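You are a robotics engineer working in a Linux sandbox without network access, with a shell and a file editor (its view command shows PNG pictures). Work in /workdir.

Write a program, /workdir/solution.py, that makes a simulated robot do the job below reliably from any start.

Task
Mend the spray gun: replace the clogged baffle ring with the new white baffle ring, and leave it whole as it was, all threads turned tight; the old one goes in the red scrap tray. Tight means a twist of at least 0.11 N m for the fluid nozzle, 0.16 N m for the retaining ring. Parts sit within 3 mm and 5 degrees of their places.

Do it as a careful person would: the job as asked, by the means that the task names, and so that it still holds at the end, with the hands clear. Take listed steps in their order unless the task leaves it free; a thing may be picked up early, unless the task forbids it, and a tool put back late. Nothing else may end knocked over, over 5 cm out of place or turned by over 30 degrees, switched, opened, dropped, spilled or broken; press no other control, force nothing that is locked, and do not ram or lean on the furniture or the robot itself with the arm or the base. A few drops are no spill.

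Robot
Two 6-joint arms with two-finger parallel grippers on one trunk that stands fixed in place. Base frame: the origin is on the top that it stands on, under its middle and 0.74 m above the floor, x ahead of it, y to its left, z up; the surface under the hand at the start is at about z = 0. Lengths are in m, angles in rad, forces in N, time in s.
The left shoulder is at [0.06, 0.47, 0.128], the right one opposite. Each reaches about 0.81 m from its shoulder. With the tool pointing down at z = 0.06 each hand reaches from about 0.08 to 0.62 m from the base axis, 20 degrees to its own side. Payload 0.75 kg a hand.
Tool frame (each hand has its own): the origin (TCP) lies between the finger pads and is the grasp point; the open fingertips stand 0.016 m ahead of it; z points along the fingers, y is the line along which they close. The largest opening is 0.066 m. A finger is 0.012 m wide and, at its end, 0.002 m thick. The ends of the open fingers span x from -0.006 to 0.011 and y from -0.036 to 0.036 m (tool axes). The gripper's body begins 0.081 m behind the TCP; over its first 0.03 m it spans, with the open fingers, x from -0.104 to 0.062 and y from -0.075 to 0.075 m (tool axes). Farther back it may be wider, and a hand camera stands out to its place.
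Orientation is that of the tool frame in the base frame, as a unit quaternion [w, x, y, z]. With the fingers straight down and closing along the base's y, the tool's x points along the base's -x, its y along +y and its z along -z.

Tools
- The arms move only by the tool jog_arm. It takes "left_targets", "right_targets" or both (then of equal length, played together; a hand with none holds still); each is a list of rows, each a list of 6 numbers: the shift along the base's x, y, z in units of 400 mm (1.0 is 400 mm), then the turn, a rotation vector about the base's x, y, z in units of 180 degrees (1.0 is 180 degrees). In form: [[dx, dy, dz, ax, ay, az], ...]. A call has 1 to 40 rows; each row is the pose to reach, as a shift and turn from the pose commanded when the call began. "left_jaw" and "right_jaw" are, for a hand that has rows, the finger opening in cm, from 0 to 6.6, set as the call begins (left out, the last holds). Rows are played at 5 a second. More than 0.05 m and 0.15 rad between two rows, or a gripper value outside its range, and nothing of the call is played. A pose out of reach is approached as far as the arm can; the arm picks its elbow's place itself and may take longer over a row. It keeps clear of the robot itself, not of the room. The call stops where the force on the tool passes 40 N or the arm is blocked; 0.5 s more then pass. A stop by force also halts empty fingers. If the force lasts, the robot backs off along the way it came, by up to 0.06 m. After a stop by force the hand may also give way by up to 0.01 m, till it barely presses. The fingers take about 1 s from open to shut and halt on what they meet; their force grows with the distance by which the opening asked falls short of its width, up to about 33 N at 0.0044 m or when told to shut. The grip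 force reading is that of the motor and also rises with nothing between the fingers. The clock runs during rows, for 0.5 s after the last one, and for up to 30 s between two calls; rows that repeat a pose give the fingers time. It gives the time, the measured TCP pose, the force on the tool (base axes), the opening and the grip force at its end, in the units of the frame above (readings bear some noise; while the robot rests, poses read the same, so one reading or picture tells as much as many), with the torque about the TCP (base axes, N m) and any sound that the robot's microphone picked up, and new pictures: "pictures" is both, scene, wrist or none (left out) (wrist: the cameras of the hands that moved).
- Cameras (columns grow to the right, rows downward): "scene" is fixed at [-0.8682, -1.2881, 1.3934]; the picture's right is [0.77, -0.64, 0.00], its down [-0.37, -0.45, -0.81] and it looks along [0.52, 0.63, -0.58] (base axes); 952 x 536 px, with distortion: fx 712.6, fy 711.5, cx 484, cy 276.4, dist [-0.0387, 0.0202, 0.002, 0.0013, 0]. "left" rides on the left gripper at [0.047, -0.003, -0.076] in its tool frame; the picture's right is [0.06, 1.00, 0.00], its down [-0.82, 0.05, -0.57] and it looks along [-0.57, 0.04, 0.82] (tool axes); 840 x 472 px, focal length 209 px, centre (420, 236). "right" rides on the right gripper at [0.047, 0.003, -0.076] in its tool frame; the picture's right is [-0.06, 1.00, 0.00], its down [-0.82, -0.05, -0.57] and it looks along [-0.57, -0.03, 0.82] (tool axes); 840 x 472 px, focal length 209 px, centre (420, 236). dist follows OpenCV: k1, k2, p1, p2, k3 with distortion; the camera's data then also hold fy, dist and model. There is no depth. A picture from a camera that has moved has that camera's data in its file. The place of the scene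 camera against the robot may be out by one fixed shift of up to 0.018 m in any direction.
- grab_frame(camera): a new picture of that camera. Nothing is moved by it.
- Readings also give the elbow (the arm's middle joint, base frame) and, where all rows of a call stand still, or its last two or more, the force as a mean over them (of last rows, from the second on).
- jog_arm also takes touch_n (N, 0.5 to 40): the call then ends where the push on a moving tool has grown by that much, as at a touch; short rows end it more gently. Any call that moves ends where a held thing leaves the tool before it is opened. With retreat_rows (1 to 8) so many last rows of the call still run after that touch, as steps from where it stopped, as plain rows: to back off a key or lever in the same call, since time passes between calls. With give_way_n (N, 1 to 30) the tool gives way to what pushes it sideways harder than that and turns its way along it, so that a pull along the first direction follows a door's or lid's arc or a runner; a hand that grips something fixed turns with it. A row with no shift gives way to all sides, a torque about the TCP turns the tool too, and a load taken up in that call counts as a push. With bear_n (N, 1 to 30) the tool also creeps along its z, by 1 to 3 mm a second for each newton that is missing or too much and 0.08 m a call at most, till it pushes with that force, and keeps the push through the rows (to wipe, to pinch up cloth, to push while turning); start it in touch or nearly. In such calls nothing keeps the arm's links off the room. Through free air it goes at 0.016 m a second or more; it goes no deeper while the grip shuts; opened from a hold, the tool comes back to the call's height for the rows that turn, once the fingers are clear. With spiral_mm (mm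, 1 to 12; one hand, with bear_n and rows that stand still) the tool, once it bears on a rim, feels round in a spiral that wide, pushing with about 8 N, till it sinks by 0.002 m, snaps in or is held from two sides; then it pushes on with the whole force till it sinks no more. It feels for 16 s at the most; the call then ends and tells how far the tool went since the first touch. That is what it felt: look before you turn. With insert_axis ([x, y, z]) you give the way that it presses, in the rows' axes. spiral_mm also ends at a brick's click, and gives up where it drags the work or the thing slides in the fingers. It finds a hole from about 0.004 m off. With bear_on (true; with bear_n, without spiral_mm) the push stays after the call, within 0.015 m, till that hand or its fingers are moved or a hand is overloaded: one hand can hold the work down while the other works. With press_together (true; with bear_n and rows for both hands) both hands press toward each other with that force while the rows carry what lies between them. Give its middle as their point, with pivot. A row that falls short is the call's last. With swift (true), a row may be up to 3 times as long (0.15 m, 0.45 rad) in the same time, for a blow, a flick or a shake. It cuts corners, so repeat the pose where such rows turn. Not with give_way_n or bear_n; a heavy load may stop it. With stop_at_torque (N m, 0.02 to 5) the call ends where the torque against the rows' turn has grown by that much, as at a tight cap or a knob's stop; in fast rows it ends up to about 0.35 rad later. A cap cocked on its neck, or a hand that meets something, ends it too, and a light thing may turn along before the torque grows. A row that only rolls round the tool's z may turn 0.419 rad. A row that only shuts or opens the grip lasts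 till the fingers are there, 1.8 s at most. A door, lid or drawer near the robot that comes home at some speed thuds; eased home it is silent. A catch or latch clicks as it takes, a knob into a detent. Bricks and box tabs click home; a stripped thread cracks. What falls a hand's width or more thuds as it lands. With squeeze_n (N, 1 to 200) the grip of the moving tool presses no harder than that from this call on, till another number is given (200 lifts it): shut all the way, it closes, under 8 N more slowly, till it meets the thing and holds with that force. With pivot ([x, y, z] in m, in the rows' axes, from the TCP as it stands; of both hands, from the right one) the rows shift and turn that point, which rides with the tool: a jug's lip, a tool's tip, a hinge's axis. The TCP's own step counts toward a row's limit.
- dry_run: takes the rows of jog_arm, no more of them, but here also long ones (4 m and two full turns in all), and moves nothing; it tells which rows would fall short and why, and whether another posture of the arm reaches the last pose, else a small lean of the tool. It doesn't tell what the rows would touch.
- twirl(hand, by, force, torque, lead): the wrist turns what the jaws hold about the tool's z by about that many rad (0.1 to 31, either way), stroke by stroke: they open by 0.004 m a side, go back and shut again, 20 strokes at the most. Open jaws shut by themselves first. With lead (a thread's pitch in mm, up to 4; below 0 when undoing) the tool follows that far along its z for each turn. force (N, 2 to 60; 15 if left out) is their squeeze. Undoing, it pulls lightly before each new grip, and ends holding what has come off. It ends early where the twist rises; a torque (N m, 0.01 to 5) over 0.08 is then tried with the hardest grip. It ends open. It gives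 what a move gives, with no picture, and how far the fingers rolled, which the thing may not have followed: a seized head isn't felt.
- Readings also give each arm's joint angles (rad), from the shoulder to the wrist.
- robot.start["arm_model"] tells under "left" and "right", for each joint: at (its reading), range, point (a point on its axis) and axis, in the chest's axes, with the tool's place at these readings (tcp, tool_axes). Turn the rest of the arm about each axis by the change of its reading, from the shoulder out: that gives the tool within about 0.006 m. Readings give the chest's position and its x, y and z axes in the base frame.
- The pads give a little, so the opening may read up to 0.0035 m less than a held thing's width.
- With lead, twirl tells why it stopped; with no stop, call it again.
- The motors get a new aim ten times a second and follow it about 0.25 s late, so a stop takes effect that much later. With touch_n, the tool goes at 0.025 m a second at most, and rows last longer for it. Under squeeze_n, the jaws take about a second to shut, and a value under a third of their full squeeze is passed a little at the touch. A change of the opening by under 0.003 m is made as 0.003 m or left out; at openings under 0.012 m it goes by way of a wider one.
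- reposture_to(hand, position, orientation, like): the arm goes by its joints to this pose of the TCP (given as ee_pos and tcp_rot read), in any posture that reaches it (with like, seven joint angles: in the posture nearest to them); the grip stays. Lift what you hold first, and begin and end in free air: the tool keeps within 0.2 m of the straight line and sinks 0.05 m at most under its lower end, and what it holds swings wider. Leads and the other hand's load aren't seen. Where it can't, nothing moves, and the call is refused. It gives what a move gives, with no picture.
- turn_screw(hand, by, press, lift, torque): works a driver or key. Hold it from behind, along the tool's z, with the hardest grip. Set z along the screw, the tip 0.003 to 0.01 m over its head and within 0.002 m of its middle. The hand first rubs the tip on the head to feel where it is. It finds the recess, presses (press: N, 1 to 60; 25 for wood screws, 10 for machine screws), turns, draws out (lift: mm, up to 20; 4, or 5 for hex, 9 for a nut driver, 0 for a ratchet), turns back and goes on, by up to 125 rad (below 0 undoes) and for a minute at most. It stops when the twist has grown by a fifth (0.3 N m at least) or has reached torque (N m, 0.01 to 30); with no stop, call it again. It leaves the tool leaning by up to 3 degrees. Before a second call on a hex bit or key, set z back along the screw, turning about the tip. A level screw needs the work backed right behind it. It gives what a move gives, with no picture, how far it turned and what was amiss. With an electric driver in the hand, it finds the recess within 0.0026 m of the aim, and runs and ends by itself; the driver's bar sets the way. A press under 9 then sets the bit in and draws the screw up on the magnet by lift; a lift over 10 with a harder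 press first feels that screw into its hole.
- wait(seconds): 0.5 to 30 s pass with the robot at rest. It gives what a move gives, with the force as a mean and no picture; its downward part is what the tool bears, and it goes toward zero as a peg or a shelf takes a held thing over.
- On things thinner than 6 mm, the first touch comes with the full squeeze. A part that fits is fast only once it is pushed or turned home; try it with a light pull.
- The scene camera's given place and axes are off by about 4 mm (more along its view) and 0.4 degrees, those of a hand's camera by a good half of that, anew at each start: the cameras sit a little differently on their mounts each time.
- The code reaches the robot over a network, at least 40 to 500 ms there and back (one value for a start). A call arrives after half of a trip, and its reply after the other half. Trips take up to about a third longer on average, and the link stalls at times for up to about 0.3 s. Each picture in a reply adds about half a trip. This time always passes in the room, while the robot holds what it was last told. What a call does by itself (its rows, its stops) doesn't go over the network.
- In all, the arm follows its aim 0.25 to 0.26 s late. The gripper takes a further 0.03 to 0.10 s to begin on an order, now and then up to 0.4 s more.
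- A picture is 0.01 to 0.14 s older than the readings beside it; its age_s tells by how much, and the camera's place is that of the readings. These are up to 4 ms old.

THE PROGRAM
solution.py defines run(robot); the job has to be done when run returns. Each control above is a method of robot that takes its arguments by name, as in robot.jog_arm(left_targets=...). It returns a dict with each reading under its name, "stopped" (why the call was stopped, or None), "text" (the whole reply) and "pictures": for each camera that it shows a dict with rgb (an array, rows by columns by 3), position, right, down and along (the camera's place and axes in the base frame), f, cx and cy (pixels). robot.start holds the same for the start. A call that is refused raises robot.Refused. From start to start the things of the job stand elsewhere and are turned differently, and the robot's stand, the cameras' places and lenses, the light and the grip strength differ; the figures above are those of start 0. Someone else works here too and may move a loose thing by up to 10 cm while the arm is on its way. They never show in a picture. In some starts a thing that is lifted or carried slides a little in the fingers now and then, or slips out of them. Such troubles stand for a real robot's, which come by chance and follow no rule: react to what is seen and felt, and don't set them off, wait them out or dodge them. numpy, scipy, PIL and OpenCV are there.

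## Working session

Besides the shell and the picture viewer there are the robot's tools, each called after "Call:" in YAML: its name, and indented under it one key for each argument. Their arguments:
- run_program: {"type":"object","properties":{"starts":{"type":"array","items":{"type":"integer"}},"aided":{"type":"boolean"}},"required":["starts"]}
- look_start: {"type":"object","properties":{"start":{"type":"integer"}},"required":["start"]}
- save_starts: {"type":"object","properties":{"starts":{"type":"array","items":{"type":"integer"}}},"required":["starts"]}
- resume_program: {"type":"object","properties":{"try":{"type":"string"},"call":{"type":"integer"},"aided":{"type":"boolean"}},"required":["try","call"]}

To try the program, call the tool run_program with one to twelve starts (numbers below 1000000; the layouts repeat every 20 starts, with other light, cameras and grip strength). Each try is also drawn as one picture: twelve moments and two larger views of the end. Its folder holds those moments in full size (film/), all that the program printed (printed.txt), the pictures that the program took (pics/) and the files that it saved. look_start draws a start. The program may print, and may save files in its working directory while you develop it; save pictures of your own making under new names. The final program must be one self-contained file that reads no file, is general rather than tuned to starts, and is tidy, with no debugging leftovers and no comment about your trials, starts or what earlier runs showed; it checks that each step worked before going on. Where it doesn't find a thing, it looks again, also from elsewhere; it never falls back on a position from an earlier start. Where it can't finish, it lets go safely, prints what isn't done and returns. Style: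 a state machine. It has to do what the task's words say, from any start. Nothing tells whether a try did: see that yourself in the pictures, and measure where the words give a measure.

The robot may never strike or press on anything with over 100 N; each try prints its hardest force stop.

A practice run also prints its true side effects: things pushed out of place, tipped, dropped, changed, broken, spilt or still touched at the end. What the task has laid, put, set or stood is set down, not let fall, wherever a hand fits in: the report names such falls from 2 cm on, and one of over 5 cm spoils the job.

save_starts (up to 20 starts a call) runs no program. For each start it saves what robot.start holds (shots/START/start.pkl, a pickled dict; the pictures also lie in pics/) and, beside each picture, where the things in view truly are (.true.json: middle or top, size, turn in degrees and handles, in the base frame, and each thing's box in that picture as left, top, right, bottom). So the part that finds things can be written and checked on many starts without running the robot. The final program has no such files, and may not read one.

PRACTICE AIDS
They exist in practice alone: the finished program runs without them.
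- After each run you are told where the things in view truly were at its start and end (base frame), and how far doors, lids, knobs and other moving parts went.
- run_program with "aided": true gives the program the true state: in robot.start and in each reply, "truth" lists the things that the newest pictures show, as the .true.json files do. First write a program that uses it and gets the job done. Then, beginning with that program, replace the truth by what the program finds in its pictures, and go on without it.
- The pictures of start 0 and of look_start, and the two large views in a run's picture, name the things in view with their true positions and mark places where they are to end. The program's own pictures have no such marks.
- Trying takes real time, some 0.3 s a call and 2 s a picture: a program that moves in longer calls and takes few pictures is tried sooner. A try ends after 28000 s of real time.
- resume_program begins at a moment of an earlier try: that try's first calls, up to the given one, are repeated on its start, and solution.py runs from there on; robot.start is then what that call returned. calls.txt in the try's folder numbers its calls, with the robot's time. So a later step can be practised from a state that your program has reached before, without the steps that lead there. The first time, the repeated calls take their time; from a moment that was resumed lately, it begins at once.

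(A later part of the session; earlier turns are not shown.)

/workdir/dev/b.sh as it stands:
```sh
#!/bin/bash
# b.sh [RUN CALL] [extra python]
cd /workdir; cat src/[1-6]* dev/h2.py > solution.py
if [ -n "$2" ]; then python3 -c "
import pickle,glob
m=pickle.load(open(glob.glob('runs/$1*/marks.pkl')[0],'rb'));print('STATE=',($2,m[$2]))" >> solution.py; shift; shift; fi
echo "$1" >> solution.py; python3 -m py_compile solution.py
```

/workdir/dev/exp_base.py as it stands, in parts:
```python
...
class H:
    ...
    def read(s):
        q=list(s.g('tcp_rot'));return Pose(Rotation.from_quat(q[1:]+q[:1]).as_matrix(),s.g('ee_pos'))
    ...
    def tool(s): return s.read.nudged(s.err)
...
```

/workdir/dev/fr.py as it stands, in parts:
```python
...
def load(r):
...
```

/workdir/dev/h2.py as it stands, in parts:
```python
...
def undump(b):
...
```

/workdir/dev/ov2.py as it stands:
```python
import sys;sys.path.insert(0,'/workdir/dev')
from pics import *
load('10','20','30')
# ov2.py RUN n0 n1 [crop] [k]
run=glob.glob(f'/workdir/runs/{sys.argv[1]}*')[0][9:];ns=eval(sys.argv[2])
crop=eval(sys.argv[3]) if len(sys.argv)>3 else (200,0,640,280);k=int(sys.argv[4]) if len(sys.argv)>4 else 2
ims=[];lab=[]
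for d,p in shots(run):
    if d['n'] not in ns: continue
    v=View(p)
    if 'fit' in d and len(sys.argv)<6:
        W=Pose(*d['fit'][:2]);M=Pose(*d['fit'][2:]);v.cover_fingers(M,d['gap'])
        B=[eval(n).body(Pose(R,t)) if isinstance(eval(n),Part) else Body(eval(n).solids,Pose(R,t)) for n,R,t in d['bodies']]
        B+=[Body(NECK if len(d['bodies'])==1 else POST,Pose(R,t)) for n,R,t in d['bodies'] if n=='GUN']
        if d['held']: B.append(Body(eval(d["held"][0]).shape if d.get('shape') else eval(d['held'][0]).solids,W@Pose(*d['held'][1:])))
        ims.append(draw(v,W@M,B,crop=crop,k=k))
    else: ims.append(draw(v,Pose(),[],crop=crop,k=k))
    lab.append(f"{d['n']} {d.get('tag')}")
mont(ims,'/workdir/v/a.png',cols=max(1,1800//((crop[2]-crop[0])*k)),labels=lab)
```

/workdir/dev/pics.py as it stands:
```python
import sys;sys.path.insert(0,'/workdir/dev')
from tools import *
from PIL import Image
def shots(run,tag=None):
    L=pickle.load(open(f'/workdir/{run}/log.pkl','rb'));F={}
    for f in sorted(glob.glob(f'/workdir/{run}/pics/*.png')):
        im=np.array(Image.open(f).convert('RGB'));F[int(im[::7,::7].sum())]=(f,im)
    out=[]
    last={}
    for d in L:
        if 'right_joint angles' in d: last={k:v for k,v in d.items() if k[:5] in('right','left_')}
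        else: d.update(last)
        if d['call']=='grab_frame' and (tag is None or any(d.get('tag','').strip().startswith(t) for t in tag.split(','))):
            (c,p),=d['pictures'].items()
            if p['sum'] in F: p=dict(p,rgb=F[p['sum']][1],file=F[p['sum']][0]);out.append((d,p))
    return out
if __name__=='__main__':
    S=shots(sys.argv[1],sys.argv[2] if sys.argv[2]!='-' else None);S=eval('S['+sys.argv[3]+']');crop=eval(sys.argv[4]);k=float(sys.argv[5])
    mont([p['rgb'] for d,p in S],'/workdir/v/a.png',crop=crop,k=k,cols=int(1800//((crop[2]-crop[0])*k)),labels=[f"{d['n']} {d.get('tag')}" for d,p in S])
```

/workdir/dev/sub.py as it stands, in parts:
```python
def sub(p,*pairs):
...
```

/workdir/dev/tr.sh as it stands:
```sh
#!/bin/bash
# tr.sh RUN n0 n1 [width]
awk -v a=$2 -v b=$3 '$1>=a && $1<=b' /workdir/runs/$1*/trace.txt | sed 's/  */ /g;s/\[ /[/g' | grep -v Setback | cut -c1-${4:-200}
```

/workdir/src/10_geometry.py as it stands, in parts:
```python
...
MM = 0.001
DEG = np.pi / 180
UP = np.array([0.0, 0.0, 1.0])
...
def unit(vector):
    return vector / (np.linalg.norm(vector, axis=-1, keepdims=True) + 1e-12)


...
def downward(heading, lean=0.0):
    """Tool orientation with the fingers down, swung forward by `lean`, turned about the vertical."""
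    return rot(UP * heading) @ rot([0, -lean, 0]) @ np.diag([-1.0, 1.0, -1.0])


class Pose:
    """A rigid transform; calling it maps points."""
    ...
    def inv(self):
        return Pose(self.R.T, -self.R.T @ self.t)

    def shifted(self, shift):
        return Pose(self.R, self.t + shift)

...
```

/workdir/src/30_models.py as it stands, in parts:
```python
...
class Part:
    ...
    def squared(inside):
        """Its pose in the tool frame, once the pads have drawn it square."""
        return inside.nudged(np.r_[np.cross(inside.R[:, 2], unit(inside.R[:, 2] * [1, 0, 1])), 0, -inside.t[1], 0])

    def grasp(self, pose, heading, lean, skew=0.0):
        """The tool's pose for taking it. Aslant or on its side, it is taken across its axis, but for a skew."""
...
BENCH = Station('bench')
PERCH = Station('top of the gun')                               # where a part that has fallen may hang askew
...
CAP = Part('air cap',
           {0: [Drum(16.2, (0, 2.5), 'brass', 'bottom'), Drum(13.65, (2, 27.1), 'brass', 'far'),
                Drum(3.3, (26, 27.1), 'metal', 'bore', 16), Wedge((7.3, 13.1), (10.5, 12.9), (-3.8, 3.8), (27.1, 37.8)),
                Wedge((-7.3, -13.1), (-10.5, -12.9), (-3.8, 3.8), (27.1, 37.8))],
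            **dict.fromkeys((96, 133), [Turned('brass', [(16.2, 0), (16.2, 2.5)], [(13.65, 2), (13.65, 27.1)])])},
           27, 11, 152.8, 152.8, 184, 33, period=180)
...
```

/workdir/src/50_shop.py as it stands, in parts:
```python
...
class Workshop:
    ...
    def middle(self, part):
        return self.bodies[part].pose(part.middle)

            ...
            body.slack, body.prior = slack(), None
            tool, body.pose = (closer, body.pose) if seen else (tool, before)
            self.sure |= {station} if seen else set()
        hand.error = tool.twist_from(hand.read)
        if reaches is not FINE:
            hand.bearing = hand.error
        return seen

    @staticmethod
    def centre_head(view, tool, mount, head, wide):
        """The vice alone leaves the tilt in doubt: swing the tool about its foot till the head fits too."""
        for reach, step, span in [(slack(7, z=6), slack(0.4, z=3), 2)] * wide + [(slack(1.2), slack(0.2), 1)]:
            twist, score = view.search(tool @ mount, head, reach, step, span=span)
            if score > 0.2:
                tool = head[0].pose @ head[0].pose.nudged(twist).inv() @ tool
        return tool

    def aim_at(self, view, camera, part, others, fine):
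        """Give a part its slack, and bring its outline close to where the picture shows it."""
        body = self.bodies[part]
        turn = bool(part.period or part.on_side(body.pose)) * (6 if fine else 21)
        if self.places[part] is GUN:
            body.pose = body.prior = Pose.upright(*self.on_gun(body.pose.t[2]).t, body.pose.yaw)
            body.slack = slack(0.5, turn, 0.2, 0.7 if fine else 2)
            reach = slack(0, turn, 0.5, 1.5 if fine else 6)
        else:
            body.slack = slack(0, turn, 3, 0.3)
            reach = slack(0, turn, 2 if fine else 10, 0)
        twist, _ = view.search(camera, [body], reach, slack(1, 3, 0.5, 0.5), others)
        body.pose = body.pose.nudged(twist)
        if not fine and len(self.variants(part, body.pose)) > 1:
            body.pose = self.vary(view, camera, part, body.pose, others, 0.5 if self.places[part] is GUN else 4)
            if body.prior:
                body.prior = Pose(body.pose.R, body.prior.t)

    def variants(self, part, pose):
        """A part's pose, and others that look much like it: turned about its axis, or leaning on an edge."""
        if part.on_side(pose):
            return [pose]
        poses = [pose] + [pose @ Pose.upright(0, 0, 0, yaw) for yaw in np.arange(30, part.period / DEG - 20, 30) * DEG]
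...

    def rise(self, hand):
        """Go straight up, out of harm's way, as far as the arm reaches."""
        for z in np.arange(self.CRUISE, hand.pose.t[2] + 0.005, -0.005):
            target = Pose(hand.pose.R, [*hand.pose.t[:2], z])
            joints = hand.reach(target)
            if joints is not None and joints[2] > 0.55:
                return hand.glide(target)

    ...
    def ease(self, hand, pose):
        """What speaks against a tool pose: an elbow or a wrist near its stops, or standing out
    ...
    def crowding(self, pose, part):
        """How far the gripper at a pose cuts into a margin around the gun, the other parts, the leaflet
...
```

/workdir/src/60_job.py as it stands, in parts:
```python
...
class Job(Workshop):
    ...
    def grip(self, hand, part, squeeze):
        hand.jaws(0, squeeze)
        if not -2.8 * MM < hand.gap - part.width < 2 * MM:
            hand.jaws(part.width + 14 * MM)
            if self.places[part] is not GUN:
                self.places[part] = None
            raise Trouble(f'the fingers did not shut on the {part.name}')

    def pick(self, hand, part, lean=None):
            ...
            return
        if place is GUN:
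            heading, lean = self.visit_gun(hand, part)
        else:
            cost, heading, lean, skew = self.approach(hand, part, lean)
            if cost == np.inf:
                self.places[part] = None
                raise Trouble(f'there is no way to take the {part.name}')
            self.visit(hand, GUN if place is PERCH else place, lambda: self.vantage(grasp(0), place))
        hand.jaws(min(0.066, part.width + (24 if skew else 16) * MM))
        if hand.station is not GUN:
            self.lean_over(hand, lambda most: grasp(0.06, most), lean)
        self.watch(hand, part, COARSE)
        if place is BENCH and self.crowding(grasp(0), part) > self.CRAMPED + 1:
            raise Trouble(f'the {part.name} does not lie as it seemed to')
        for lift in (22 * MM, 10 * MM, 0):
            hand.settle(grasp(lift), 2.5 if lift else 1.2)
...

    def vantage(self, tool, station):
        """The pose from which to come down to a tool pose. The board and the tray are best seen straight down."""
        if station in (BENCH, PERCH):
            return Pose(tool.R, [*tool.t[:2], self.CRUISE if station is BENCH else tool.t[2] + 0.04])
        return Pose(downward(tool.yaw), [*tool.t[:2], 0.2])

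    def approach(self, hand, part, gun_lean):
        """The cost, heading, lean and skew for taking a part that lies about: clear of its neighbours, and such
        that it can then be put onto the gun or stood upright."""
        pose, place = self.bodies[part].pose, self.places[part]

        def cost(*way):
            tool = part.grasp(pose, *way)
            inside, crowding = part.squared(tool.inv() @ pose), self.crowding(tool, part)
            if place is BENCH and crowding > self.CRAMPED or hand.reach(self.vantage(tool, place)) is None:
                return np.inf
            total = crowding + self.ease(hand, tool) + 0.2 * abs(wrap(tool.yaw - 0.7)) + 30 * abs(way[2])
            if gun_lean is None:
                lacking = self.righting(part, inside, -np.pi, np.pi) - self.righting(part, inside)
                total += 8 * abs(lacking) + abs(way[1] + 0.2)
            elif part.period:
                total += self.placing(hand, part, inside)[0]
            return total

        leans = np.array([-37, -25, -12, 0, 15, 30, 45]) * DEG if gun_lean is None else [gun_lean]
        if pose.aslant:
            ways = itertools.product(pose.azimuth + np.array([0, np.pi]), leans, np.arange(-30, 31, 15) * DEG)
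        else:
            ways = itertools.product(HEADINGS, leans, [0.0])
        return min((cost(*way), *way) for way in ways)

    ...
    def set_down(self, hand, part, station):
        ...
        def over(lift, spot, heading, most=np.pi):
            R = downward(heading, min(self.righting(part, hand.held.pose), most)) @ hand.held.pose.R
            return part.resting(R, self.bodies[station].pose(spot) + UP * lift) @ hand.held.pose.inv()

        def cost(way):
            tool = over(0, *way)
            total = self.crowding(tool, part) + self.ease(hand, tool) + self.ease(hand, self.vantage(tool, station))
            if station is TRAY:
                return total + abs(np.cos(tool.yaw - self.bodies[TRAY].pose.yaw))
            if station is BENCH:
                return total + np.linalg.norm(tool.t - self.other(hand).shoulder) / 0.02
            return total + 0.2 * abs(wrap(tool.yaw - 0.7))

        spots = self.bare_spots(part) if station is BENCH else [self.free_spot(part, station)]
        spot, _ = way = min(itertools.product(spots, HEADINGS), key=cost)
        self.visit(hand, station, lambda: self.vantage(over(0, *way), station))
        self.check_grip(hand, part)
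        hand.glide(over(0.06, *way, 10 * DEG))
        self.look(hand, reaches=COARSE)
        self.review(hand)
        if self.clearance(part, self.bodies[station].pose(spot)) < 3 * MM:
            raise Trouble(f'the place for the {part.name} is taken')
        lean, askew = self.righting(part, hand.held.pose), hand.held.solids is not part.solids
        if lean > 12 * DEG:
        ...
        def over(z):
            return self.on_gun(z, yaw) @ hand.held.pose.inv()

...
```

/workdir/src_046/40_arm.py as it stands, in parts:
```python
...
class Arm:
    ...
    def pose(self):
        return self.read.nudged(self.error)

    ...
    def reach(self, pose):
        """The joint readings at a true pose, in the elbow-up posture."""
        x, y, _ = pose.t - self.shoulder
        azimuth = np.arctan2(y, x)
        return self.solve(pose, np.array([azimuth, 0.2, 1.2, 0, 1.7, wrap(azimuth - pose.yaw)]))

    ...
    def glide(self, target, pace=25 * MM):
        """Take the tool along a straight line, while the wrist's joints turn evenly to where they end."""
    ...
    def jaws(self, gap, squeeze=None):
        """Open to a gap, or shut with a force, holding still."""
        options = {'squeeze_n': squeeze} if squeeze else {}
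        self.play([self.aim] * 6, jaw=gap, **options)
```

```bash
cd /workdir && cat > dev/t18.py <<'EOF'
import sys;sys.path.insert(0,'/workdir/dev')
from pics import *
G=globals()
for f in sorted(glob.glob('/workdir/src/[1-6]*'))+['/workdir/dev/h2.py']: exec(open(f).read(),G)
class Fake: n=0;truth={};pic={}
REC=Fake()
marks=pickle.load(open(f'/workdir/runs/046_start2016/marks.pkl','rb'));job,_=undump(marks[283]);part=CAP;pose=job.bodies[CAP].pose
print(job.middle(CAP)/MM,pose.azimuth/DEG,'leaflet',job.leaflet.min(0),job.leaflet.max(0),[ (round(y,2),job.leaflet[abs(job.leaflet[:,1]-y)<.011,0].min()) for y in np.arange(-.2,.05,.04) if (abs(job.leaflet[:,1]-y)<.011).any()])
for hand in job.hands:
  for h in (0,np.pi):
    for skew in (-45,-30,0,30,45):
        print(hand.side,round((pose.azimuth+h)/DEG),skew,[f'{job.crowding(t:=part.grasp(pose,pose.azimuth+h,l*DEG,skew*DEG),part):.0f}/{job.ease(hand,t):.0f}/{int(hand.reach(job.vantage(t,BENCH)) is not None)}' for l in (-45,-37,-25,-12,0,15,30,45)])
EOF
python3 dev/t18.py; python3 dev/ov2.py 046_start2016 '[273,278]' '(100,0,740,400)' 1 raw
```

```text
[394.3 -38.1  14.7] -167.51554101485766 leaflet [ 0.4 -0.4] [0.6 0.1] [(np.float64(-0.2), np.float64(0.44)), (np.float64(-0.16), np.float64(0.44)), (np.float64(-0.12), np.float64(0.45)), (np.float64(-0.08), np.float64(0.45)), (np.float64(-0.04), np.float64(0.45)), (np.float64(0.0), np.float64(0.49)), (np.float64(0.04), np.float64(0.46))]
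right -168 -45 ['18/0/0', '19/0/0', '19/0/0', '15/0/0', '8/0/0', '4/0/0', '8/0/0', '17/0/0']
right -168 -30 ['15/0/1', '13/0/1', '14/0/1', '13/0/0', '8/0/0', '4/0/0', '9/2/0', '18/inf/0']
right -168 0 ['20/0/1', '25/0/1', '17/0/1', '12/0/1', '17/0/0', '8/2/0', '4/inf/0', '14/inf/0']
right -168 30 ['12/0/1', '13/0/1', '12/2/1', '9/3/1', '8/4/0', '9/8/0', '6/inf/0', '13/inf/0']
right -168 45 ['15/0/1', '16/2/1', '10/4/0', '9/inf/0', '8/inf/0', '9/inf/0', '11/inf/0', '7/inf/0']
right 12 -45 ['18/0/0', '14/0/0', '8/0/0', '8/0/0', '12/0/0', '18/0/0', '23/0/0', '23/0/0']
right 12 -30 ['18/inf/0', '18/inf/0', '8/1/0', '8/0/0', '10/0/0', '14/0/0', '16/0/1', '15/0/1']
right 12 0 ['16/inf/0', '9/inf/0', '8/inf/0', '3/1/0', '6/0/0', '11/0/1', '19/0/1', '21/0/1']
right 12 30 ['14/inf/0', '8/inf/0', '8/inf/0', '9/3/0', '8/0/0', '9/0/1', '12/0/1', '12/0/1']
right 12 45 ['7/inf/0', '7/inf/0', '12/inf/0', '9/3/0', '8/0/0', '9/0/1', '11/0/1', '16/0/1']
left -168 -45 ['18/0/1', '19/0/1', '19/0/1', '15/1/0', '8/inf/0', '4/inf/0', '8/inf/0', '17/inf/0']
left -168 -30 ['15/0/1', '13/0/1', '14/0/0', '13/0/0', '8/inf/0', '4/inf/0', '9/inf/0', '18/inf/0']
left -168 0 ['20/0/0', '25/0/0', '17/0/0', '12/2/0', '17/inf/0', '8/inf/0', '4/inf/0', '14/inf/0']
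left -168 30 ['12/inf/0', '13/inf/0', '12/inf/0', '9/inf/0', '8/inf/0', '9/inf/0', '6/3/0', '13/inf/0']
left -168 45 ['15/inf/0', '16/inf/0', '10/inf/0', '9/inf/0', '8/inf/0', '9/1/0', '11/0/0', '7/0/0']
left 12 -45 ['18/inf/0', '14/inf/0', '8/inf/0', '8/inf/0', '12/inf/0', '18/0/0', '23/0/1', '23/0/1']
left 12 -30 ['18/inf/0', '18/inf/0', '8/inf/0', '8/inf/0', '10/inf/0', '14/0/0', '16/0/1', '15/0/1']
left 12 0 ['16/inf/0', '9/inf/0', '8/inf/0', '3/inf/0', '6/inf/0', '11/2/0', '19/0/0', '21/0/0']
left 12 30 ['14/inf/0', '8/inf/0', '8/3/0', '9/inf/0', '8/inf/0', '9/inf/0', '12/inf/0', '12/inf/0']
left 12 45 ['7/0/0', '7/0/0', '12/0/0', '9/2/0', '8/inf/0', '9/inf/0', '11/inf/0', '16/inf/0']
```

View /workdir/v/a.png

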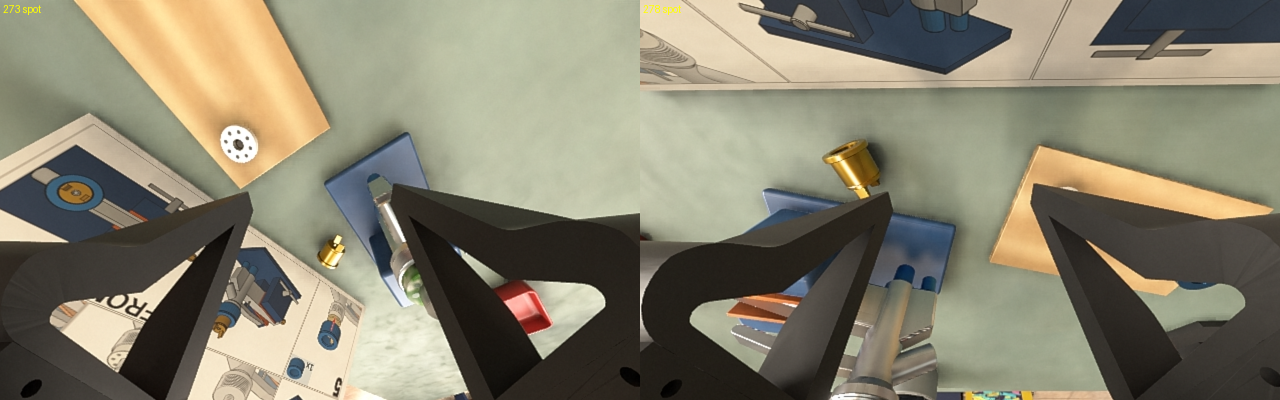

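```bash
cd /workdir && cat > /tmp/e3.py <<'EOF'
import sys;sys.path.insert(0,'/workdir/dev')
from sub import sub
sub('src/50_shop.py',
(('    def rise(self, hand):','''    @staticmethod
    def travel'''),'''    @staticmethod
    def first_in_reach(hand, R, points):
        for point in points:
            joints = hand.reach(Pose(R, point))
            if joints is not None and joints[2] > 0.55:
                return Pose(R, point)
        return None

    def aloft(self, hand, pose):
        """A pose at cruising height, drawn in toward the shoulder where the arm is too short."""
        above, inward = np.r_[pose.t[:2], self.CRUISE], unit((hand.shoulder - pose.t) * [1, 1, 0])
        points = [above + back * inward for back in np.arange(0, 0.07, 0.015)]
        return self.first_in_reach(hand, pose.R, points) or Pose(pose.R, above)

    def rise(self, hand):
        """Go straight up, out of harm's way, as far as the arm reaches."""
        heights = np.arange(self.CRUISE, hand.pose.t[2] + 0.005, -0.005)
        target = self.first_in_reach(hand, hand.pose.R, [[*hand.pose.t[:2], z] for z in heights])
        if target:
            hand.glide(target)
        if hand.station is BENCH and hand.pose.t[2] < self.CRUISE - 0.015:
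            hand.glide(self.aloft(hand, hand.pose))

'''))
sub('src/60_job.py',
(('    def vantage(self, tool, station):','    def approach('),'''    def vantage(self, hand, tool, station):
        """The pose from which to come down to a tool pose. The board and the tray are best seen straight down."""
        if station is BENCH:
            return self.aloft(hand, tool)
        return tool.shifted(UP * 0.04) if station is PERCH else Pose(downward(tool.yaw), [*tool.t[:2], 0.2])

'''),
('self.vantage(grasp(0), place)','self.vantage(hand, grasp(0), place)'),
('''            tool = part.grasp(pose, *way)
            inside, crowding = part.squared(tool.inv() @ pose), self.crowding(tool, part)
            if place is BENCH and crowding > self.CRAMPED or hand.reach(self.vantage(tool, place)) is None:
''','''            tool = part.grasp(pose, *way)
            inside, high = part.squared(tool.inv() @ pose), self.vantage(hand, tool, place)
            crowding = max(self.crowding(tool.shifted(share * (high.t - tool.t)), part) for share in (0, 0.3, 0.6))
            if place is BENCH and crowding > self.CRAMPED or hand.reach(high) is None:
'''),
('''            total = self.crowding(tool, part) + self.ease(hand, tool) + self.ease(hand, self.vantage(tool, station))
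''','''            total = self.crowding(tool, part) + self.ease(hand, tool)
            total += self.ease(hand, self.vantage(hand, tool, station))
'''),
('self.vantage(over(0, *way), station)','self.vantage(hand, over(0, *way), station)'))
EOF
python3 /tmp/e3.py; sed -i 's/job.vantage(t,BENCH)/job.vantage(hand,t,BENCH)/' dev/t18.py; echo "
import time;t0=time.time();print([np.array(job.approach(h,CAP,None))/[1,DEG,DEG,DEG] for h in job.hands],time.time()-t0)" >> dev/t18.py; python3 dev/t18.py | tail -1;  dev/b.sh 046_start2016 283 'TROUBLES=3;STOP="unscrew the nozzle"'
```

```text
[array([  31. , -167.5,   15. ,  -30. ]), array([   inf, -167.5,  -37. ,  -30. ])] 2.4338486194610596
```

Call:
resume_program:
  try: "runs/046_start2016"
  call: 283
  aided: true

```text
start 2016: the program ran to its end; ended at 623 s after 37 calls; force stops 0; side effects: none; picture: runs/048_start2016/film.png
truly, at the start (base frame, m): spray gun vice middle [0.307, -0.001, 0.083], turned -106.0 degrees; white baffle ring middle [0.355, -0.195, 0.019], turned -106.0 degrees; brass air cap middle [0.298, -0.056, 0.173], turned -106.0 degrees; fluid nozzle middle [0.298, -0.056, 0.167], turned -106.0 degrees; retaining ring middle [0.298, -0.056, 0.149], turned -106.0 degrees; red scrap tray inside top [0.299, 0.284, 0.004], turned -95.0 degrees; gun parts board middle [0.314, -0.262, 0.011], turned -106.0 degrees; red scrap tray middle [0.299, 0.284, 0.014], turned -95.0 degrees; spray gun leaflet middle [0.539, -0.115, 0.133], turned -93.0 degrees
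truly, at the end (base frame, m): spray gun vice middle [0.307, -0.001, 0.083], turned -106.0 degrees; white baffle ring middle [0.356, -0.197, 0.019], turned -108.0 degrees; brass air cap middle [0.397, -0.043, 0.015], turned 63.0 degrees; fluid nozzle middle [0.299, -0.056, 0.167], turned -106.0 degrees; retaining ring middle [0.289, -0.339, 0.02], turned -7.0 degrees; clogged baffle ring middle [0.299, -0.056, 0.15], turned -106.0 degrees; red scrap tray inside top [0.299, 0.284, 0.004], turned -95.0 degrees; spray gun leaflet middle [0.539, -0.115, 0.133], turned -93.0 degrees; gun parts board middle [0.315, -0.262, 0.011], turned -107.0 degrees; red scrap tray middle [0.299, 0.284, 0.014], turned -95.0 degrees
 301 MOVED brass air cap [ 6. -1.  0.] tilt 94
 301 TROUBLE take off the cap :  row 1 (right hand): the held thing left the tool; the commanded pose is no
 303 MOVED brass air cap [-2. -6.  0.] tilt 95
 308 TROUBLE take off the cap : the right arm cannot reach [ 0.4 -0.   0.2]
 314 TROUBLE take off the cap : the right arm cannot reach [ 0.4 -0.   0.2]
 320 TROUBLE take off the cap : the right arm cannot reach [ 0.4 -0.   0.2]
END take off the cap 320 cpu 17
```

```bash
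cd /workdir && dev/tr.sh 048 0 999 200; python3 dev/ov2.py 048 'range(283,301)' '(220,0,620,300)' 1; python3 - <<'EOF'
import pickle,numpy as np
np.set_printoptions(precision=3,suppress=True)
for d in pickle.load(open('/workdir/runs/048_start2016/log.pkl','rb')):
    if 296<=d['n']<=309 and 'right_ee_pos' in d: print(d['n'],d['call'],np.array(d['right_ee_pos']),d['right_finger_gap'],d['right_wrist_force'],np.array(d['right_joint angles']),d['stopped'])
EOF
```

```text
 283 == take off the cap
 289 r look16 rel[392. -38.8 76. ] h163 
 291 r look16 True rel[394.8 -40.7 81.7] h163 CAP53/65 | cap[413.3 -31.1 16.4] y-76.5 true [393. -36.] z-3 y13 t96
 293 r look8 True rel[397.6 -33.9 44.7] h163 CAP54/66 | cap[412.8 -33. 16.4] y-77.0 true [393. -36.] z-3 y13 t96
 297 r look8 True rel[394.9 -36.3 26.3] h163 CAP47/65 | cap[412.6 -34.2 16.4] y-77.5 true [393. -36.] z-3 y13 t96
 299 r look8 True rel[396. -37.5 20.8] h163 CAP43/60 | cap[412.8 -34.7 16.4] y-78.1 true [393. -36.] z-3 y13 t96
 301 MOVED brass air cap [6. -1. 0.] tilt 94
 301 grip air cap 26.6
 301 TROUBLE take off the cap : row 1 (right hand): the held thing left the tool; the commanded pose is no
 303 MOVED brass air cap [-2. -6. 0.] tilt 95
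 308 == take off the cap
 308 TROUBLE take off the cap : the right arm cannot reach [0.4 -0. 0.2]
 314 == take off the cap
 314 TROUBLE take off the cap : the right arm cannot reach [0.4 -0. 0.2]
 320 == take off the cap
 320 TROUBLE take off the cap : the right arm cannot reach [0.4 -0. 0.2]
296 jog_arm [ 0.395 -0.034  0.028] 0.0506 [9.6, 9.6, -0.1] [ 0.846  0.951  0.     0.724  0.194  1.614 -1.997] None
298 jog_arm [ 0.395 -0.035  0.023] 0.0506 [-3.2, -3.2, -1.0] [ 0.846  0.951  0.     0.744  0.187  1.593 -2.002] None
300 jog_arm [ 0.395 -0.035  0.023] 0.0506 [3.8, 3.1, -0.4] [ 0.846  0.951  0.     0.744  0.187  1.593 -1.993] None
301 jog_arm [ 0.395 -0.035  0.023] 0.0266 [13.2, 14.6, 5.2] [ 0.846  0.949  0.     0.747  0.187  1.592 -1.993] stopped in row 1 (right hand): the held thing left the tool; the commanded pose is now the measured one
302 jog_arm [ 0.395 -0.035  0.023] 0.0266 [12.5, 14.4, 4.9] [ 0.846  0.949  0.     0.747  0.187  1.59  -1.993] None
303 jog_arm [ 0.395 -0.036  0.021] 0.0407 [9.0, 9.5, 0.4] [ 0.846  0.948  0.     0.756  0.187  1.583 -1.993] None
304 jog_arm [ 0.396 -0.033  0.093] 0.0407 [15.6, 17.2, 1.3] [ 0.846  0.941  0.     0.527  0.197  1.799 -1.944] None
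305 jog_arm [ 0.396 -0.033  0.092] 0.0407 [16.3, 18.1, 2.3] [ 0.846  0.941  0.     0.529  0.197  1.799 -1.946] None
306 jog_arm [ 0.397 -0.032  0.092] 0.0546 [8.2, 8.4, 2.6] [ 0.846  0.941  0.     0.531  0.197  1.794 -1.946] None
307 jog_arm [ 0.397 -0.032  0.092] 0.0546 [7.7, 9.1, 2.4] [ 0.846  0.941  0.     0.531  0.197  1.794 -1.946] None
308 jog_arm [ 0.397 -0.032  0.092] 0.0656 [7.9, 9.4, 2.1] [ 0.846  0.941  0.     0.532  0.197  1.791 -1.946] None
309 jog_arm [ 0.397 -0.032  0.091] 0.0656 [5.8, 6.5, 2.1] [ 0.846  0.939  0.     0.534  0.197  1.791 -1.946] None
```

View /workdir/v/a.png

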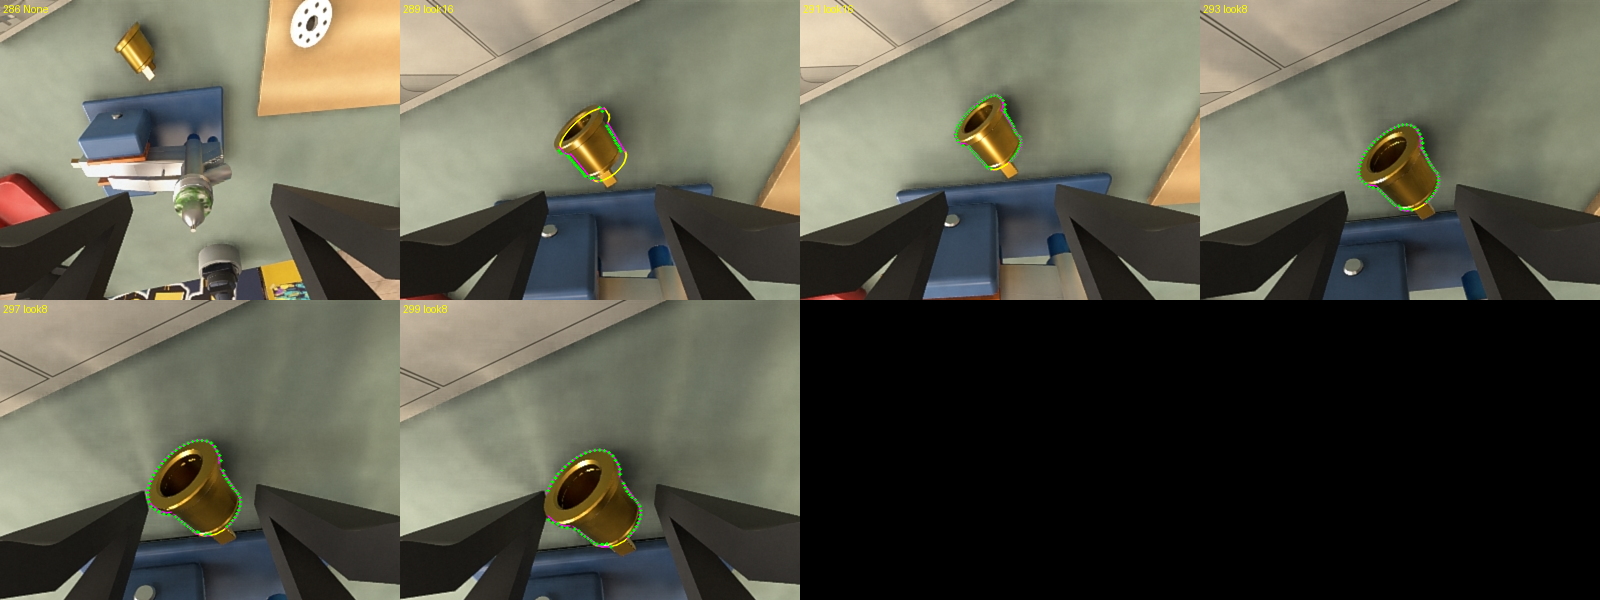

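```bash
cd /workdir && cat > /tmp/e4.py <<'EOF'
import sys;sys.path.insert(0,'/workdir/dev')
from sub import sub
sub('src/50_shop.py',
('np.arange(0, 0.07, 0.015)','np.arange(0, 0.13, 0.015)'),
('''        if hand.station is BENCH and hand.pose.t[2] < self.CRUISE - 0.015:
            hand.glide(self.aloft(hand, hand.pose))
''','''        target = self.aloft(hand, hand.pose)
        if hand.station is BENCH and hand.pose.t[2] < self.CRUISE - 0.015 and hand.reach(target) is not None:
            hand.glide(target)
'''))
sub('src/60_job.py',
('for share in (0, 0.3, 0.6))','for share in np.arange(4) / 4)'),
('''        hand.jaws(0, squeeze)
''','''        try:
            hand.jaws(0, squeeze)
        except Trouble:                     # a part that swings square between the pads stops the call
            hand.jaws(0, squeeze)
'''))
EOF
python3 /tmp/e4.py;  dev/b.sh 046_start2016 283 'TROUBLES=3;STOP="unscrew the nozzle"'
```

```text
(no output)
```

Call:
resume_program:
  try: "runs/046_start2016"
  call: 283
  aided: true

```text
start 2016: the program ran to its end; ended at 758 s after 110 calls; force stops 0; side effects: none; picture: runs/049_start2016/film.png
truly, at the start (base frame, m): spray gun vice middle [0.307, -0.001, 0.083], turned -106.0 degrees; white baffle ring middle [0.355, -0.195, 0.019], turned -106.0 degrees; brass air cap middle [0.298, -0.056, 0.173], turned -106.0 degrees; fluid nozzle middle [0.298, -0.056, 0.167], turned -106.0 degrees; retaining ring middle [0.298, -0.056, 0.149], turned -106.0 degrees; red scrap tray inside top [0.299, 0.284, 0.004], turned -95.0 degrees; gun parts board middle [0.314, -0.262, 0.011], turned -106.0 degrees; red scrap tray middle [0.299, 0.284, 0.014], turned -95.0 degrees; spray gun leaflet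 middle [0.539, -0.115, 0.133], turned -93.0 degrees
truly, at the end (base frame, m): spray gun vice middle [0.307, -0.001, 0.083], turned -106.0 degrees; white baffle ring middle [0.356, -0.197, 0.019], turned -108.0 degrees; brass air cap middle [0.321, -0.295, 0.027], turned -123.0 degrees; fluid nozzle middle [0.299, -0.056, 0.167], turned -106.0 degrees; retaining ring middle [0.288, -0.34, 0.02], turned -6.0 degrees; clogged baffle ring middle [0.299, -0.056, 0.15], turned -106.0 degrees; red scrap tray inside top [0.299, 0.284, 0.004], turned -95.0 degrees; gun parts board middle [0.315, -0.262, 0.011], turned -107.0 degrees; spray gun leaflet middle [0.539, -0.115, 0.133], turned -93.0 degrees; red scrap tray middle [0.299, 0.284, 0.014], turned -95.0 degrees

END unscrew the nozzle 393 cpu 25
```

```bash
cd /workdir && dev/tr.sh 049 300 999 220
```

```text
 301 grip air cap 27.3
 308 r sight parts board True [317. -263.3] -106 err[-0.1 -0.6 0. 0. 0. 0.3] rel[30.8 16.6 204. ] h45 | held[17.7 23.8 198.6] tl[50. -27.] in[-15. -0.1 5.1] 25/38 y71.1 true [320. -299.] z177 y58 t96
 310 r look16 rel[28.9 18.9 94.2] h45 BOA45/45 | held[21.6 23. 80.6] tl[43. -23.9] in[-15.1 -0.2 5.3] 23/38 y59.8 true [319. -300.] z67 y-136 t58
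 311 r look16 True rel[28.9 19. 94.2] h45 BOA45/45 RIN71/76 | held[21.6 23.1 80.6] tl[42.9 -24. ] in[-15. -0.2 5.3] 23/38 y59.8 true [319. -300.] z67 y-136 t58 | ring[81. -3. 7.9] true [289. -339.] z8 y-7 t0
 312 r look16 True rel[28.9 18.9 94.2] h45 BOA45/45 NEW28/28 | held[21.6 23.1 80.7] tl[42.9 -23.9] in[-15.1 -0.2 5.3] 23/38 y59.8 true [319. -300.] z67 y-136 t58 | ring[-75. 21.7 14.2] y-1.0 true [356. -197.] z14 y-108 t
 315 r look8 rel[28.9 18. 49.8] h45 BOA40/40 | held[21.5 22.2 36.3] tl[43.4 -23.7] in[-15. -0.2 5.2] 24/38 y60.5 true [318. -300.] z22 y-136 t58
 318 r look3 rel[29.4 17.6 38.3] h45 BOA38/38 | held[22.2 21.6 24.6] tl[43.2 -23.1] in[-15.1 -0.1 5.3] 26/38 y60.2 true [318. -301.] z11 y-136 t57
 327 r spot air cap True [318.1 -304.5 22.7] t96 a-130 true [313. -306.] z4 y4 t95 rel[332.4 -289.3 104.9] h0 CAP21/64
 332 r spot air cap True [317.9 -303.2 22.7] t96 a-131 true [313. -306.] z4 y4 t95 rel[316.1 -303.3 99.9] h90 CAP20/64
 335 r sight parts board True [315. -263.3] -106 err[0. -0.3 -0. 0. 0. 1.2] rel[36.9 12. 201.6] h49 
 338 r look16 rel[38.4 14.5 87.7] h49 BOA48/49
 340 r look16 rel[38.7 13.7 92.9] h49 BOA45/46
 342 r look16 True rel[40.5 9.1 90.8] h49 BOA46/48 CAP46/56 | cap[25.8 19.2 24.5] y65.1 true [313. -306.] z4 y4 t95
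 344 r look8 True rel[39.8 12.3 48.8] h49 BOA38/41 CAP38/48 | cap[25.3 18.5 25. ] y64.7 true [313. -306.] z4 y4 t95
 351 r look8 True rel[39.3 12.6 40.1] h48 BOA27/40 CAP35/46 | cap[26.5 17.5 25.4] y64.9 true [313. -306.] z4 y4 t95
 358 r look8 True rel[40. 10.9 32.2] h49 BOA30/33 CAP34/43 | cap[27.4 16.9 25.4] y65.1 true [313. -306.] z4 y4 t95
 365 grip air cap 26.8
 370 r sight parts board True [316.8 -263.6] -106 err[-0.2 -0.8 0. 0. 0. 0.9] rel[28.4 15.8 199.8] h45 | held[15.7 22.8 185. ] tl[45.7 -24.6] in[-14.6 -0. 14.7] 24/43 y62.7 true [321. -297.] z168 y-116 t65
 372 r look16 rel[29.3 19.1 92.6] h45 BOA45/45 | held[27.1 20.2 72.7] tl[22.6 -11.7] in[-14.5 0.1 13.8] 35/42 y61.8 true [320. -300.] z65 y-126 t26
 373 r look16 True rel[29.2 19. 92.6] h45 BOA45/45 RIN70/70 | held[27.1 20.1 72.7] tl[22.5 -11.7] in[-14.4 0. 13.8] 36/42 y61.8 true [320. -300.] z65 y-126 t26 | ring[82.3 -3.8 7.9] true [287. -340.] z8 y-6 t0
 374 r look16 True rel[29.3 19.1 92.5] h45 BOA45/45 NEW25/25 | held[27.2 20.2 72.7] tl[22.5 -11.7] in[-14.5 0. 13.8] 36/42 y61.7 true [320. -300.] z65 y-126 t26 | ring[-75.2 21.7 14.2] y-1.6 true [356. -197.] z14 y-108 t
 376 r look8 rel[29.9 17.6 47.8] h45 BOA39/39 | held[27.6 18.6 27.9] tl[22.7 -11.3] in[-14.4 0.2 14. ] 32/42 y62.1 true [319. -300.] z20 y-126 t27
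 379 r look3 rel[29.7 17.8 37.5] h45 BOA38/38 | held[27.7 18.6 17.8] tl[22.3 -10.7] in[-14.3 0.2 13.8] 30/42 y62.2 true [319. -300.] z10 y-126 t26
 388 r spot air cap True [323.9 -295.8 24. ] t0 a0 true [321. -295.] z8 y-123 t0 rel[322.3 -299.7 98.6] h0 CAP18/66
 393 r spot air cap True [323.2 -295.2 24. ] t0 a0 true [321. -295.] z8 y-123 t0 rel[323.5 -296.1 99.4] h90 CAP21/66
 393 == unscrew the nozzle
```

```bash
cd /workdir && dev/b.sh 046_start2010 827 'TROUBLES=4;STOP="fit the nozzle"'
```

```text
(no output)
```

Call:
resume_program:
  try: "runs/046_start2010"
  call: 827
  aided: true

```text
start 2010: the program ran to its end; ended at 3286 s after 711 calls; force stops 0; side effects: none; picture: runs/050_start2010/film.png
truly, at the start (base frame, m): spray gun vice middle [0.248, -0.093, 0.083], turned -106.0 degrees; white baffle ring middle [0.22, -0.262, 0.019], turned -73.0 degrees; brass air cap middle [0.239, -0.148, 0.173], turned -106.0 degrees; retaining ring middle [0.239, -0.148, 0.149], turned -106.0 degrees; red scrap tray inside top [0.261, 0.216, 0.004], turned -70.0 degrees; gun parts board middle [0.222, -0.339, 0.011], turned -73.0 degrees; spray gun leaflet middle [0.46, -0.124, 0.133], turned -87.0 degrees; red scrap tray middle [0.261, 0.216, 0.014], turned -70.0 degrees
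truly, at the end (base frame, m): spray gun vice middle [0.248, -0.093, 0.083], turned -106.0 degrees; white baffle ring middle [0.233, -0.205, 0.009], turned -91.0 degrees; brass air cap middle [0.22, -0.375, 0.027], turned -166.0 degrees; fluid nozzle middle [0.203, -0.335, 0.016], turned -96.0 degrees; retaining ring middle [0.248, -0.417, 0.02], turned -163.0 degrees; clogged baffle ring middle [0.256, 0.21, 0.009], turned -47.0 degrees; red scrap tray inside top [0.261, 0.216, 0.004], turned -70.0 degrees; spray gun leaflet middle [0.46, -0.124, 0.133], turned -87.0 degrees; gun parts board middle [0.222, -0.339, 0.011], turned -73.0 degrees; red scrap tray middle [0.261, 0.216, 0.014], turned -70.0 degrees
 854 TROUBLE fit the new baffle : the white baffle ring is not where it was
 886 TROUBLE fit the new baffle : the white baffle ring is not where it was
 991 perched white baffle ring False [ 241.8 -145.4  148.7] t34 a-25  true [ 233. -205.] z-1 y-91 t15 9s
1436 perched white baffle ring False [ 239.2 -144.2  145.7] t165 a116  true [ 233. -205.] z-1 y-91 t15 8s
1538 perched white baffle ring False [ 240.  -146.3  145.7] t165 a-39  true [ 233. -205.] z-1 y-91 t15 8s
1538 TROUBLE fit the new baffle : the white baffle ring is nowhere to be seen
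END fit the new baffle 1538 cpu 371
```

```bash
cd /workdir && dev/tr.sh 050 0 890 200; dev/b.sh 046_start2000 833 'TROUBLES=4;STOP="tighten the ring"'
```

```text
 827 == fit the new baffle
 831 r sight spray gun True [240.1 -145.8] -109 err[-0. 0.8 -0. 0. 0. -1.1] rel[-1.4 1.6 205.9] h165 
 836 r spot white baffle ring True [233.8 -199.5 4.2] t0 a0 true [233. -205.] z-1 y-91 t15 rel[233.7 -189. 160.5] h90 NEW2/38
 841 r spot white baffle ring True [233.6 -200.8 4.2] t0 a0 true [233. -205.] z-1 y-91 t15 rel[233.8 -238.8 98.8] h135 NEW14/39
 847 r look16 rel[233.9 -199.2 77.9] h90 
 849 r look16 rel[234.5 -201.9 79.9] h90 
 851 r look16 rel[234.1 -204.3 80.7] h90 
 853 r look16 False rel[233.1 -206.4 80. ] h90 NEW35/111 | ring[233.6 -200.8 0. ] y-1.8 true [233. -205.] z-1 y-91 t15
 854 r look16 False rel[233.1 -206.4 80. ] h90 NEW39/111 | ring[233.6 -200.8 0. ] y-1.8 true [233. -205.] z-1 y-91 t15
 854 TROUBLE fit the new baffle : the white baffle ring is not where it was
 859 == fit the new baffle
 863 r sight spray gun True [240. -145.2] -109 err[0.2 0.7 -0. 0. 0. -0.7] rel[-2.7 3. 206.7] h165 
 868 r spot white baffle ring True [233. -199.8 4.2] t0 a0 true [233. -205.] z-1 y-91 t15 rel[234.7 -190.1 159.8] h90 NEW1/9
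 873 r spot white baffle ring True [232.7 -201.1 4.2] t0 a0 true [233. -205.] z-1 y-91 t15 rel[232.8 -239.3 98. ] h135 NEW12/32
 879 r look16 rel[232.4 -199.1 78.4] h90 
 881 r look16 rel[233.1 -202. 79.9] h90 
 883 r look16 rel[231.8 -205.5 81.4] h90 
 885 r look16 False rel[231.6 -206.4 78.5] h90 NEW35/111 | ring[232.7 -201.1 0. ] y-2.3 true [233. -205.] z-1 y-91 t15
 886 r look16 False rel[231.6 -206.4 80.2] h90 NEW39/110 | ring[232.7 -201.1 0. ] y-2.3 true [233. -205.] z-1 y-91 t15
 886 TROUBLE fit the new baffle : the white baffle ring is not where it was
```

Call:
resume_program:
  try: "runs/046_start2000"
  call: 833
  aided: true

```text
start 2000: the program ran to its end; ended at 1585 s after 167 calls; force stops 0; side effects: none; picture: runs/051_start2000/film.png
truly, at the start (base frame, m): spray gun vice middle [0.284, -0.025, 0.083], turned -116.0 degrees; white baffle ring middle [0.305, -0.216, 0.019], turned -106.0 degrees; brass air cap middle [0.266, -0.078, 0.173], turned -116.0 degrees; fluid nozzle middle [0.266, -0.078, 0.167], turned -116.0 degrees; retaining ring middle [0.266, -0.078, 0.149], turned -116.0 degrees; red scrap tray inside top [0.231, 0.232, 0.004], turned -95.0 degrees; red scrap tray middle [0.231, 0.232, 0.014], turned -95.0 degrees; gun parts board middle [0.266, -0.283, 0.011], turned -106.0 degrees; spray gun leaflet middle [0.531, -0.085, 0.133], turned -92.0 degrees
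truly, at the end (base frame, m): spray gun vice middle [0.283, -0.025, 0.083], turned -116.0 degrees; brass air cap middle [0.266, -0.078, 0.172], turned 63.0 degrees; fluid nozzle middle [0.265, -0.078, 0.167], turned -90.0 degrees; retaining ring middle [0.265, -0.078, 0.154], turned 22.0 degrees; clogged baffle ring middle [0.23, 0.233, 0.009], turned -86.0 degrees; red scrap tray inside top [0.231, 0.232, 0.004], turned -95.0 degrees; gun parts board middle [0.266, -0.282, 0.011], turned -106.0 degrees; spray gun leaflet middle [0.531, -0.085, 0.133], turned -92.0 degrees; red scrap tray middle [0.231, 0.232, 0.014], turned -95.0 degrees

END tighten the ring 1000 cpu 18
```

```bash
cd /workdir && dev/tr.sh 051 0 950 200
```

```text
 833 == fit the ring
 835 r sight parts board True [261.3 -276.8] -106 err[-3. 0.9 -0. 0. 0. -1. ] rel[79.8 -2.4 201.1] h-45 | held[74.4 -11.9 198.8] tl[17.4 30.8] in[11. 0.1 2.1] 63/78 true [238. -356.] z159 y3 t142
 837 r look16 rel[82.9 3.5 107.7] h-45 BOA41/45 | held[77.7 -5.5 103.8] tl[20.3 36.2] in[10.9 0.1 1.9] 58/78 true [244. -361.] z63 y7 t133
 839 r look16 rel[83.3 3.6 85.4] h-45 BOA41/44 | held[78.1 -5.5 81.7] tl[20.4 35.5] in[10.9 0.1 1.9] 55/78 true [244. -361.] z41 y7 t133
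 841 r look16 rel[81.7 3.7 88. ] h-45 BOA32/37 | held[77. -4.3 81.8] tl[24.1 43. ] in[11. 0. 2.1] 63/78 true [247. -362.] z41 y14 t120
 843 r look16 rel[78.4 2. 86.4] h-45 BOA27/33 | held[74.5 -4.9 78.4] tl[26.1 47.6] in[11. -0. 2.1] 73/79 true [246. -359.] z41 y24 t109
 845 r look16 rel[79.3 -1. 84. ] h-45 BOA27/27 | held[76.2 -6.4 74.6] tl[27.4 49.7] in[11. 0. 2.2] 62/78 true [242. -359.] z41 y36 t98
 847 r look8 rel[78.7 -2.7 58.7] h-44 BOA25/33 | held[75.7 -8.2 49.3] tl[26.9 49.9] in[11. -0. 2.2] 65/79 true [241. -357.] z15 y37 t98
 850 r look3 rel[79.5 -3.3 46.6] h-46 BOA27/34 | held[76.4 -8.7 37.1] tl[28.6 49.1] in[11.1 -0. 2.2] 64/78 true [240. -358.] z3 y35 t97
 859 r spot retaining ring True [249.2 -348.1 31.4] t90 a-48 true [237. -356.] z-1 y43 t90 rel[231.4 -347.6 100.1] h-0 RIN14/83
 864 r spot retaining ring True [244.5 -346.6 31.4] t90 a-49 true [237. -356.] z-1 y43 t90 rel[247.3 -348.1 93.6] h90 RIN13/86
 867 r sight parts board True [262.5 -276.8] -106 err[-3.1 0.7 0.1 0. 0. -1.1] rel[79.2 -3.5 194.5] h-49 
 870 r look16 True rel[78.9 -12.9 94.5] h-46 BOA67/67 RIN77/79 | ring[72.8 -18. 31.1] true [237. -356.] z-1 y43 t90
 874 r look8 True rel[80.6 -5.2 55.5] h-46 BOA64/64 RIN52/82 | ring[74.2 -19.4 30.9] true [237. -356.] z-1 y43 t90
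 877 r look8 True rel[82. -6.7 42.7] h-47 BOA57/57 RIN49/82 | ring[73.5 -19.3 30.6] true [237. -356.] z-1 y43 t90
 884 r look8 True rel[81.2 -6. 33.3] h-45 BOA54/54 RIN53/84 | ring[73.8 -19.6 30.2] true [237. -356.] z-1 y43 t90
 889 grip retaining ring 44.8
 893 r sight parts board True [259. -276.] -106 err[-2.7 1.9 -0. 0. 0. -0.6] rel[86. 9.3 198.7] h-47 | held[80.7 -0.3 188.8] tl[22.5 38.9] in[11.1 -0.3 9.7] 54/56 true [246. -365.] z163 y81 t51
 895 r look16 rel[83.7 0.7 97.2] h-45 BOA36/36 | held[79.3 -7.5 85.9] tl[18.6 33.8] in[11.3 -0.3 9.4] 55/56 true [241. -362.] z64 y89 t42
 897 r look16 rel[83.4 1.5 76.2] h-45 BOA32/32 | held[79.3 -6.8 64.7] tl[18.4 34.3] in[11.1 -0.4 9.7] 52/56 true [242. -362.] z42 y88 t43
 899 r look16 rel[81.7 3.5 73.6] h-46 BOA30/30 | held[78.6 -2.6 60.6] tl[14.1 25.6] in[11.3 -0.3 9.5] 55/56 true [245. -361.] z44 y92 t30
 901 r look16 rel[79.4 2.8 70.8] h-45 BOA30/30 | held[77.7 -0.6 56.6] tl[8.8 15.8] in[11.2 -0.3 9.6] 56/57 true [245. -359.] z46 y95 t18
 903 r look16 rel[80.7 2.9 66.2] h-45 BOA31/31 | held[80.5 2.2 51.2] tl[3.4 6.8] in[11. -0.2 10.1] 50/57 true [243. -359.] z48 y96 t8
 905 r look8 rel[80.4 -1. 41.1] h-45 BOA22/25 | held[80.4 -1.7 26.1] tl[3.4 7. ] in[11. -0.4 10.2] 52/57 true [239. -358.] z22 y97 t8
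 908 r look3 rel[81.3 -1.4 29.4] h-46 BOA17/22 | held[81.2 -2.5 14.7] tl[3.2 7.5] in[11.1 -0.3 9.7] 54/57 true [239. -359.] z11 y95 t8
 917 r spot retaining ring True [249.6 -350.3 18. ] t0 a0 true [240. -357.] z8 y95 t0 rel[237.5 -353.9 99.4] h-0 RIN6/70
 922 r spot retaining ring True [249. -349.4 18. ] t0 a0 true [240. -357.] z8 y95 t0 rel[247.5 -349. 100.1] h90 RIN4/96
 925 r sight parts board True [264. -276.1] -106 err[-3.2 0.8 0.1 0. 0. -1.2] rel[78.3 0.5 194.1] h45 
 928 r look16 True rel[78. -1.4 87.7] h46 BOA62/62 RIN96/96 | ring[79. -4.4 8.2] true [240. -357.] z8 y95 t0
 931 r look8 True rel[75.5 -2.4 51.7] h45 BOA58/59 RIN96/96 | ring[78.7 -4.3 8.3] true [240. -357.] z8 y95 t0
 933 r look8 True rel[75.6 -2.9 40.2] h45 BOA59/59 RIN96/96 | ring[78.7 -4.4 8.4] true [240. -357.] z8 y95 t0
 940 r look8 True rel[76.8 -3.4 30.5] h45 BOA56/57 RIN95/96 | ring[78.6 -4.4 8.5] true [240. -357.] z8 y95 t0
 946 grip retaining ring 45.1
```

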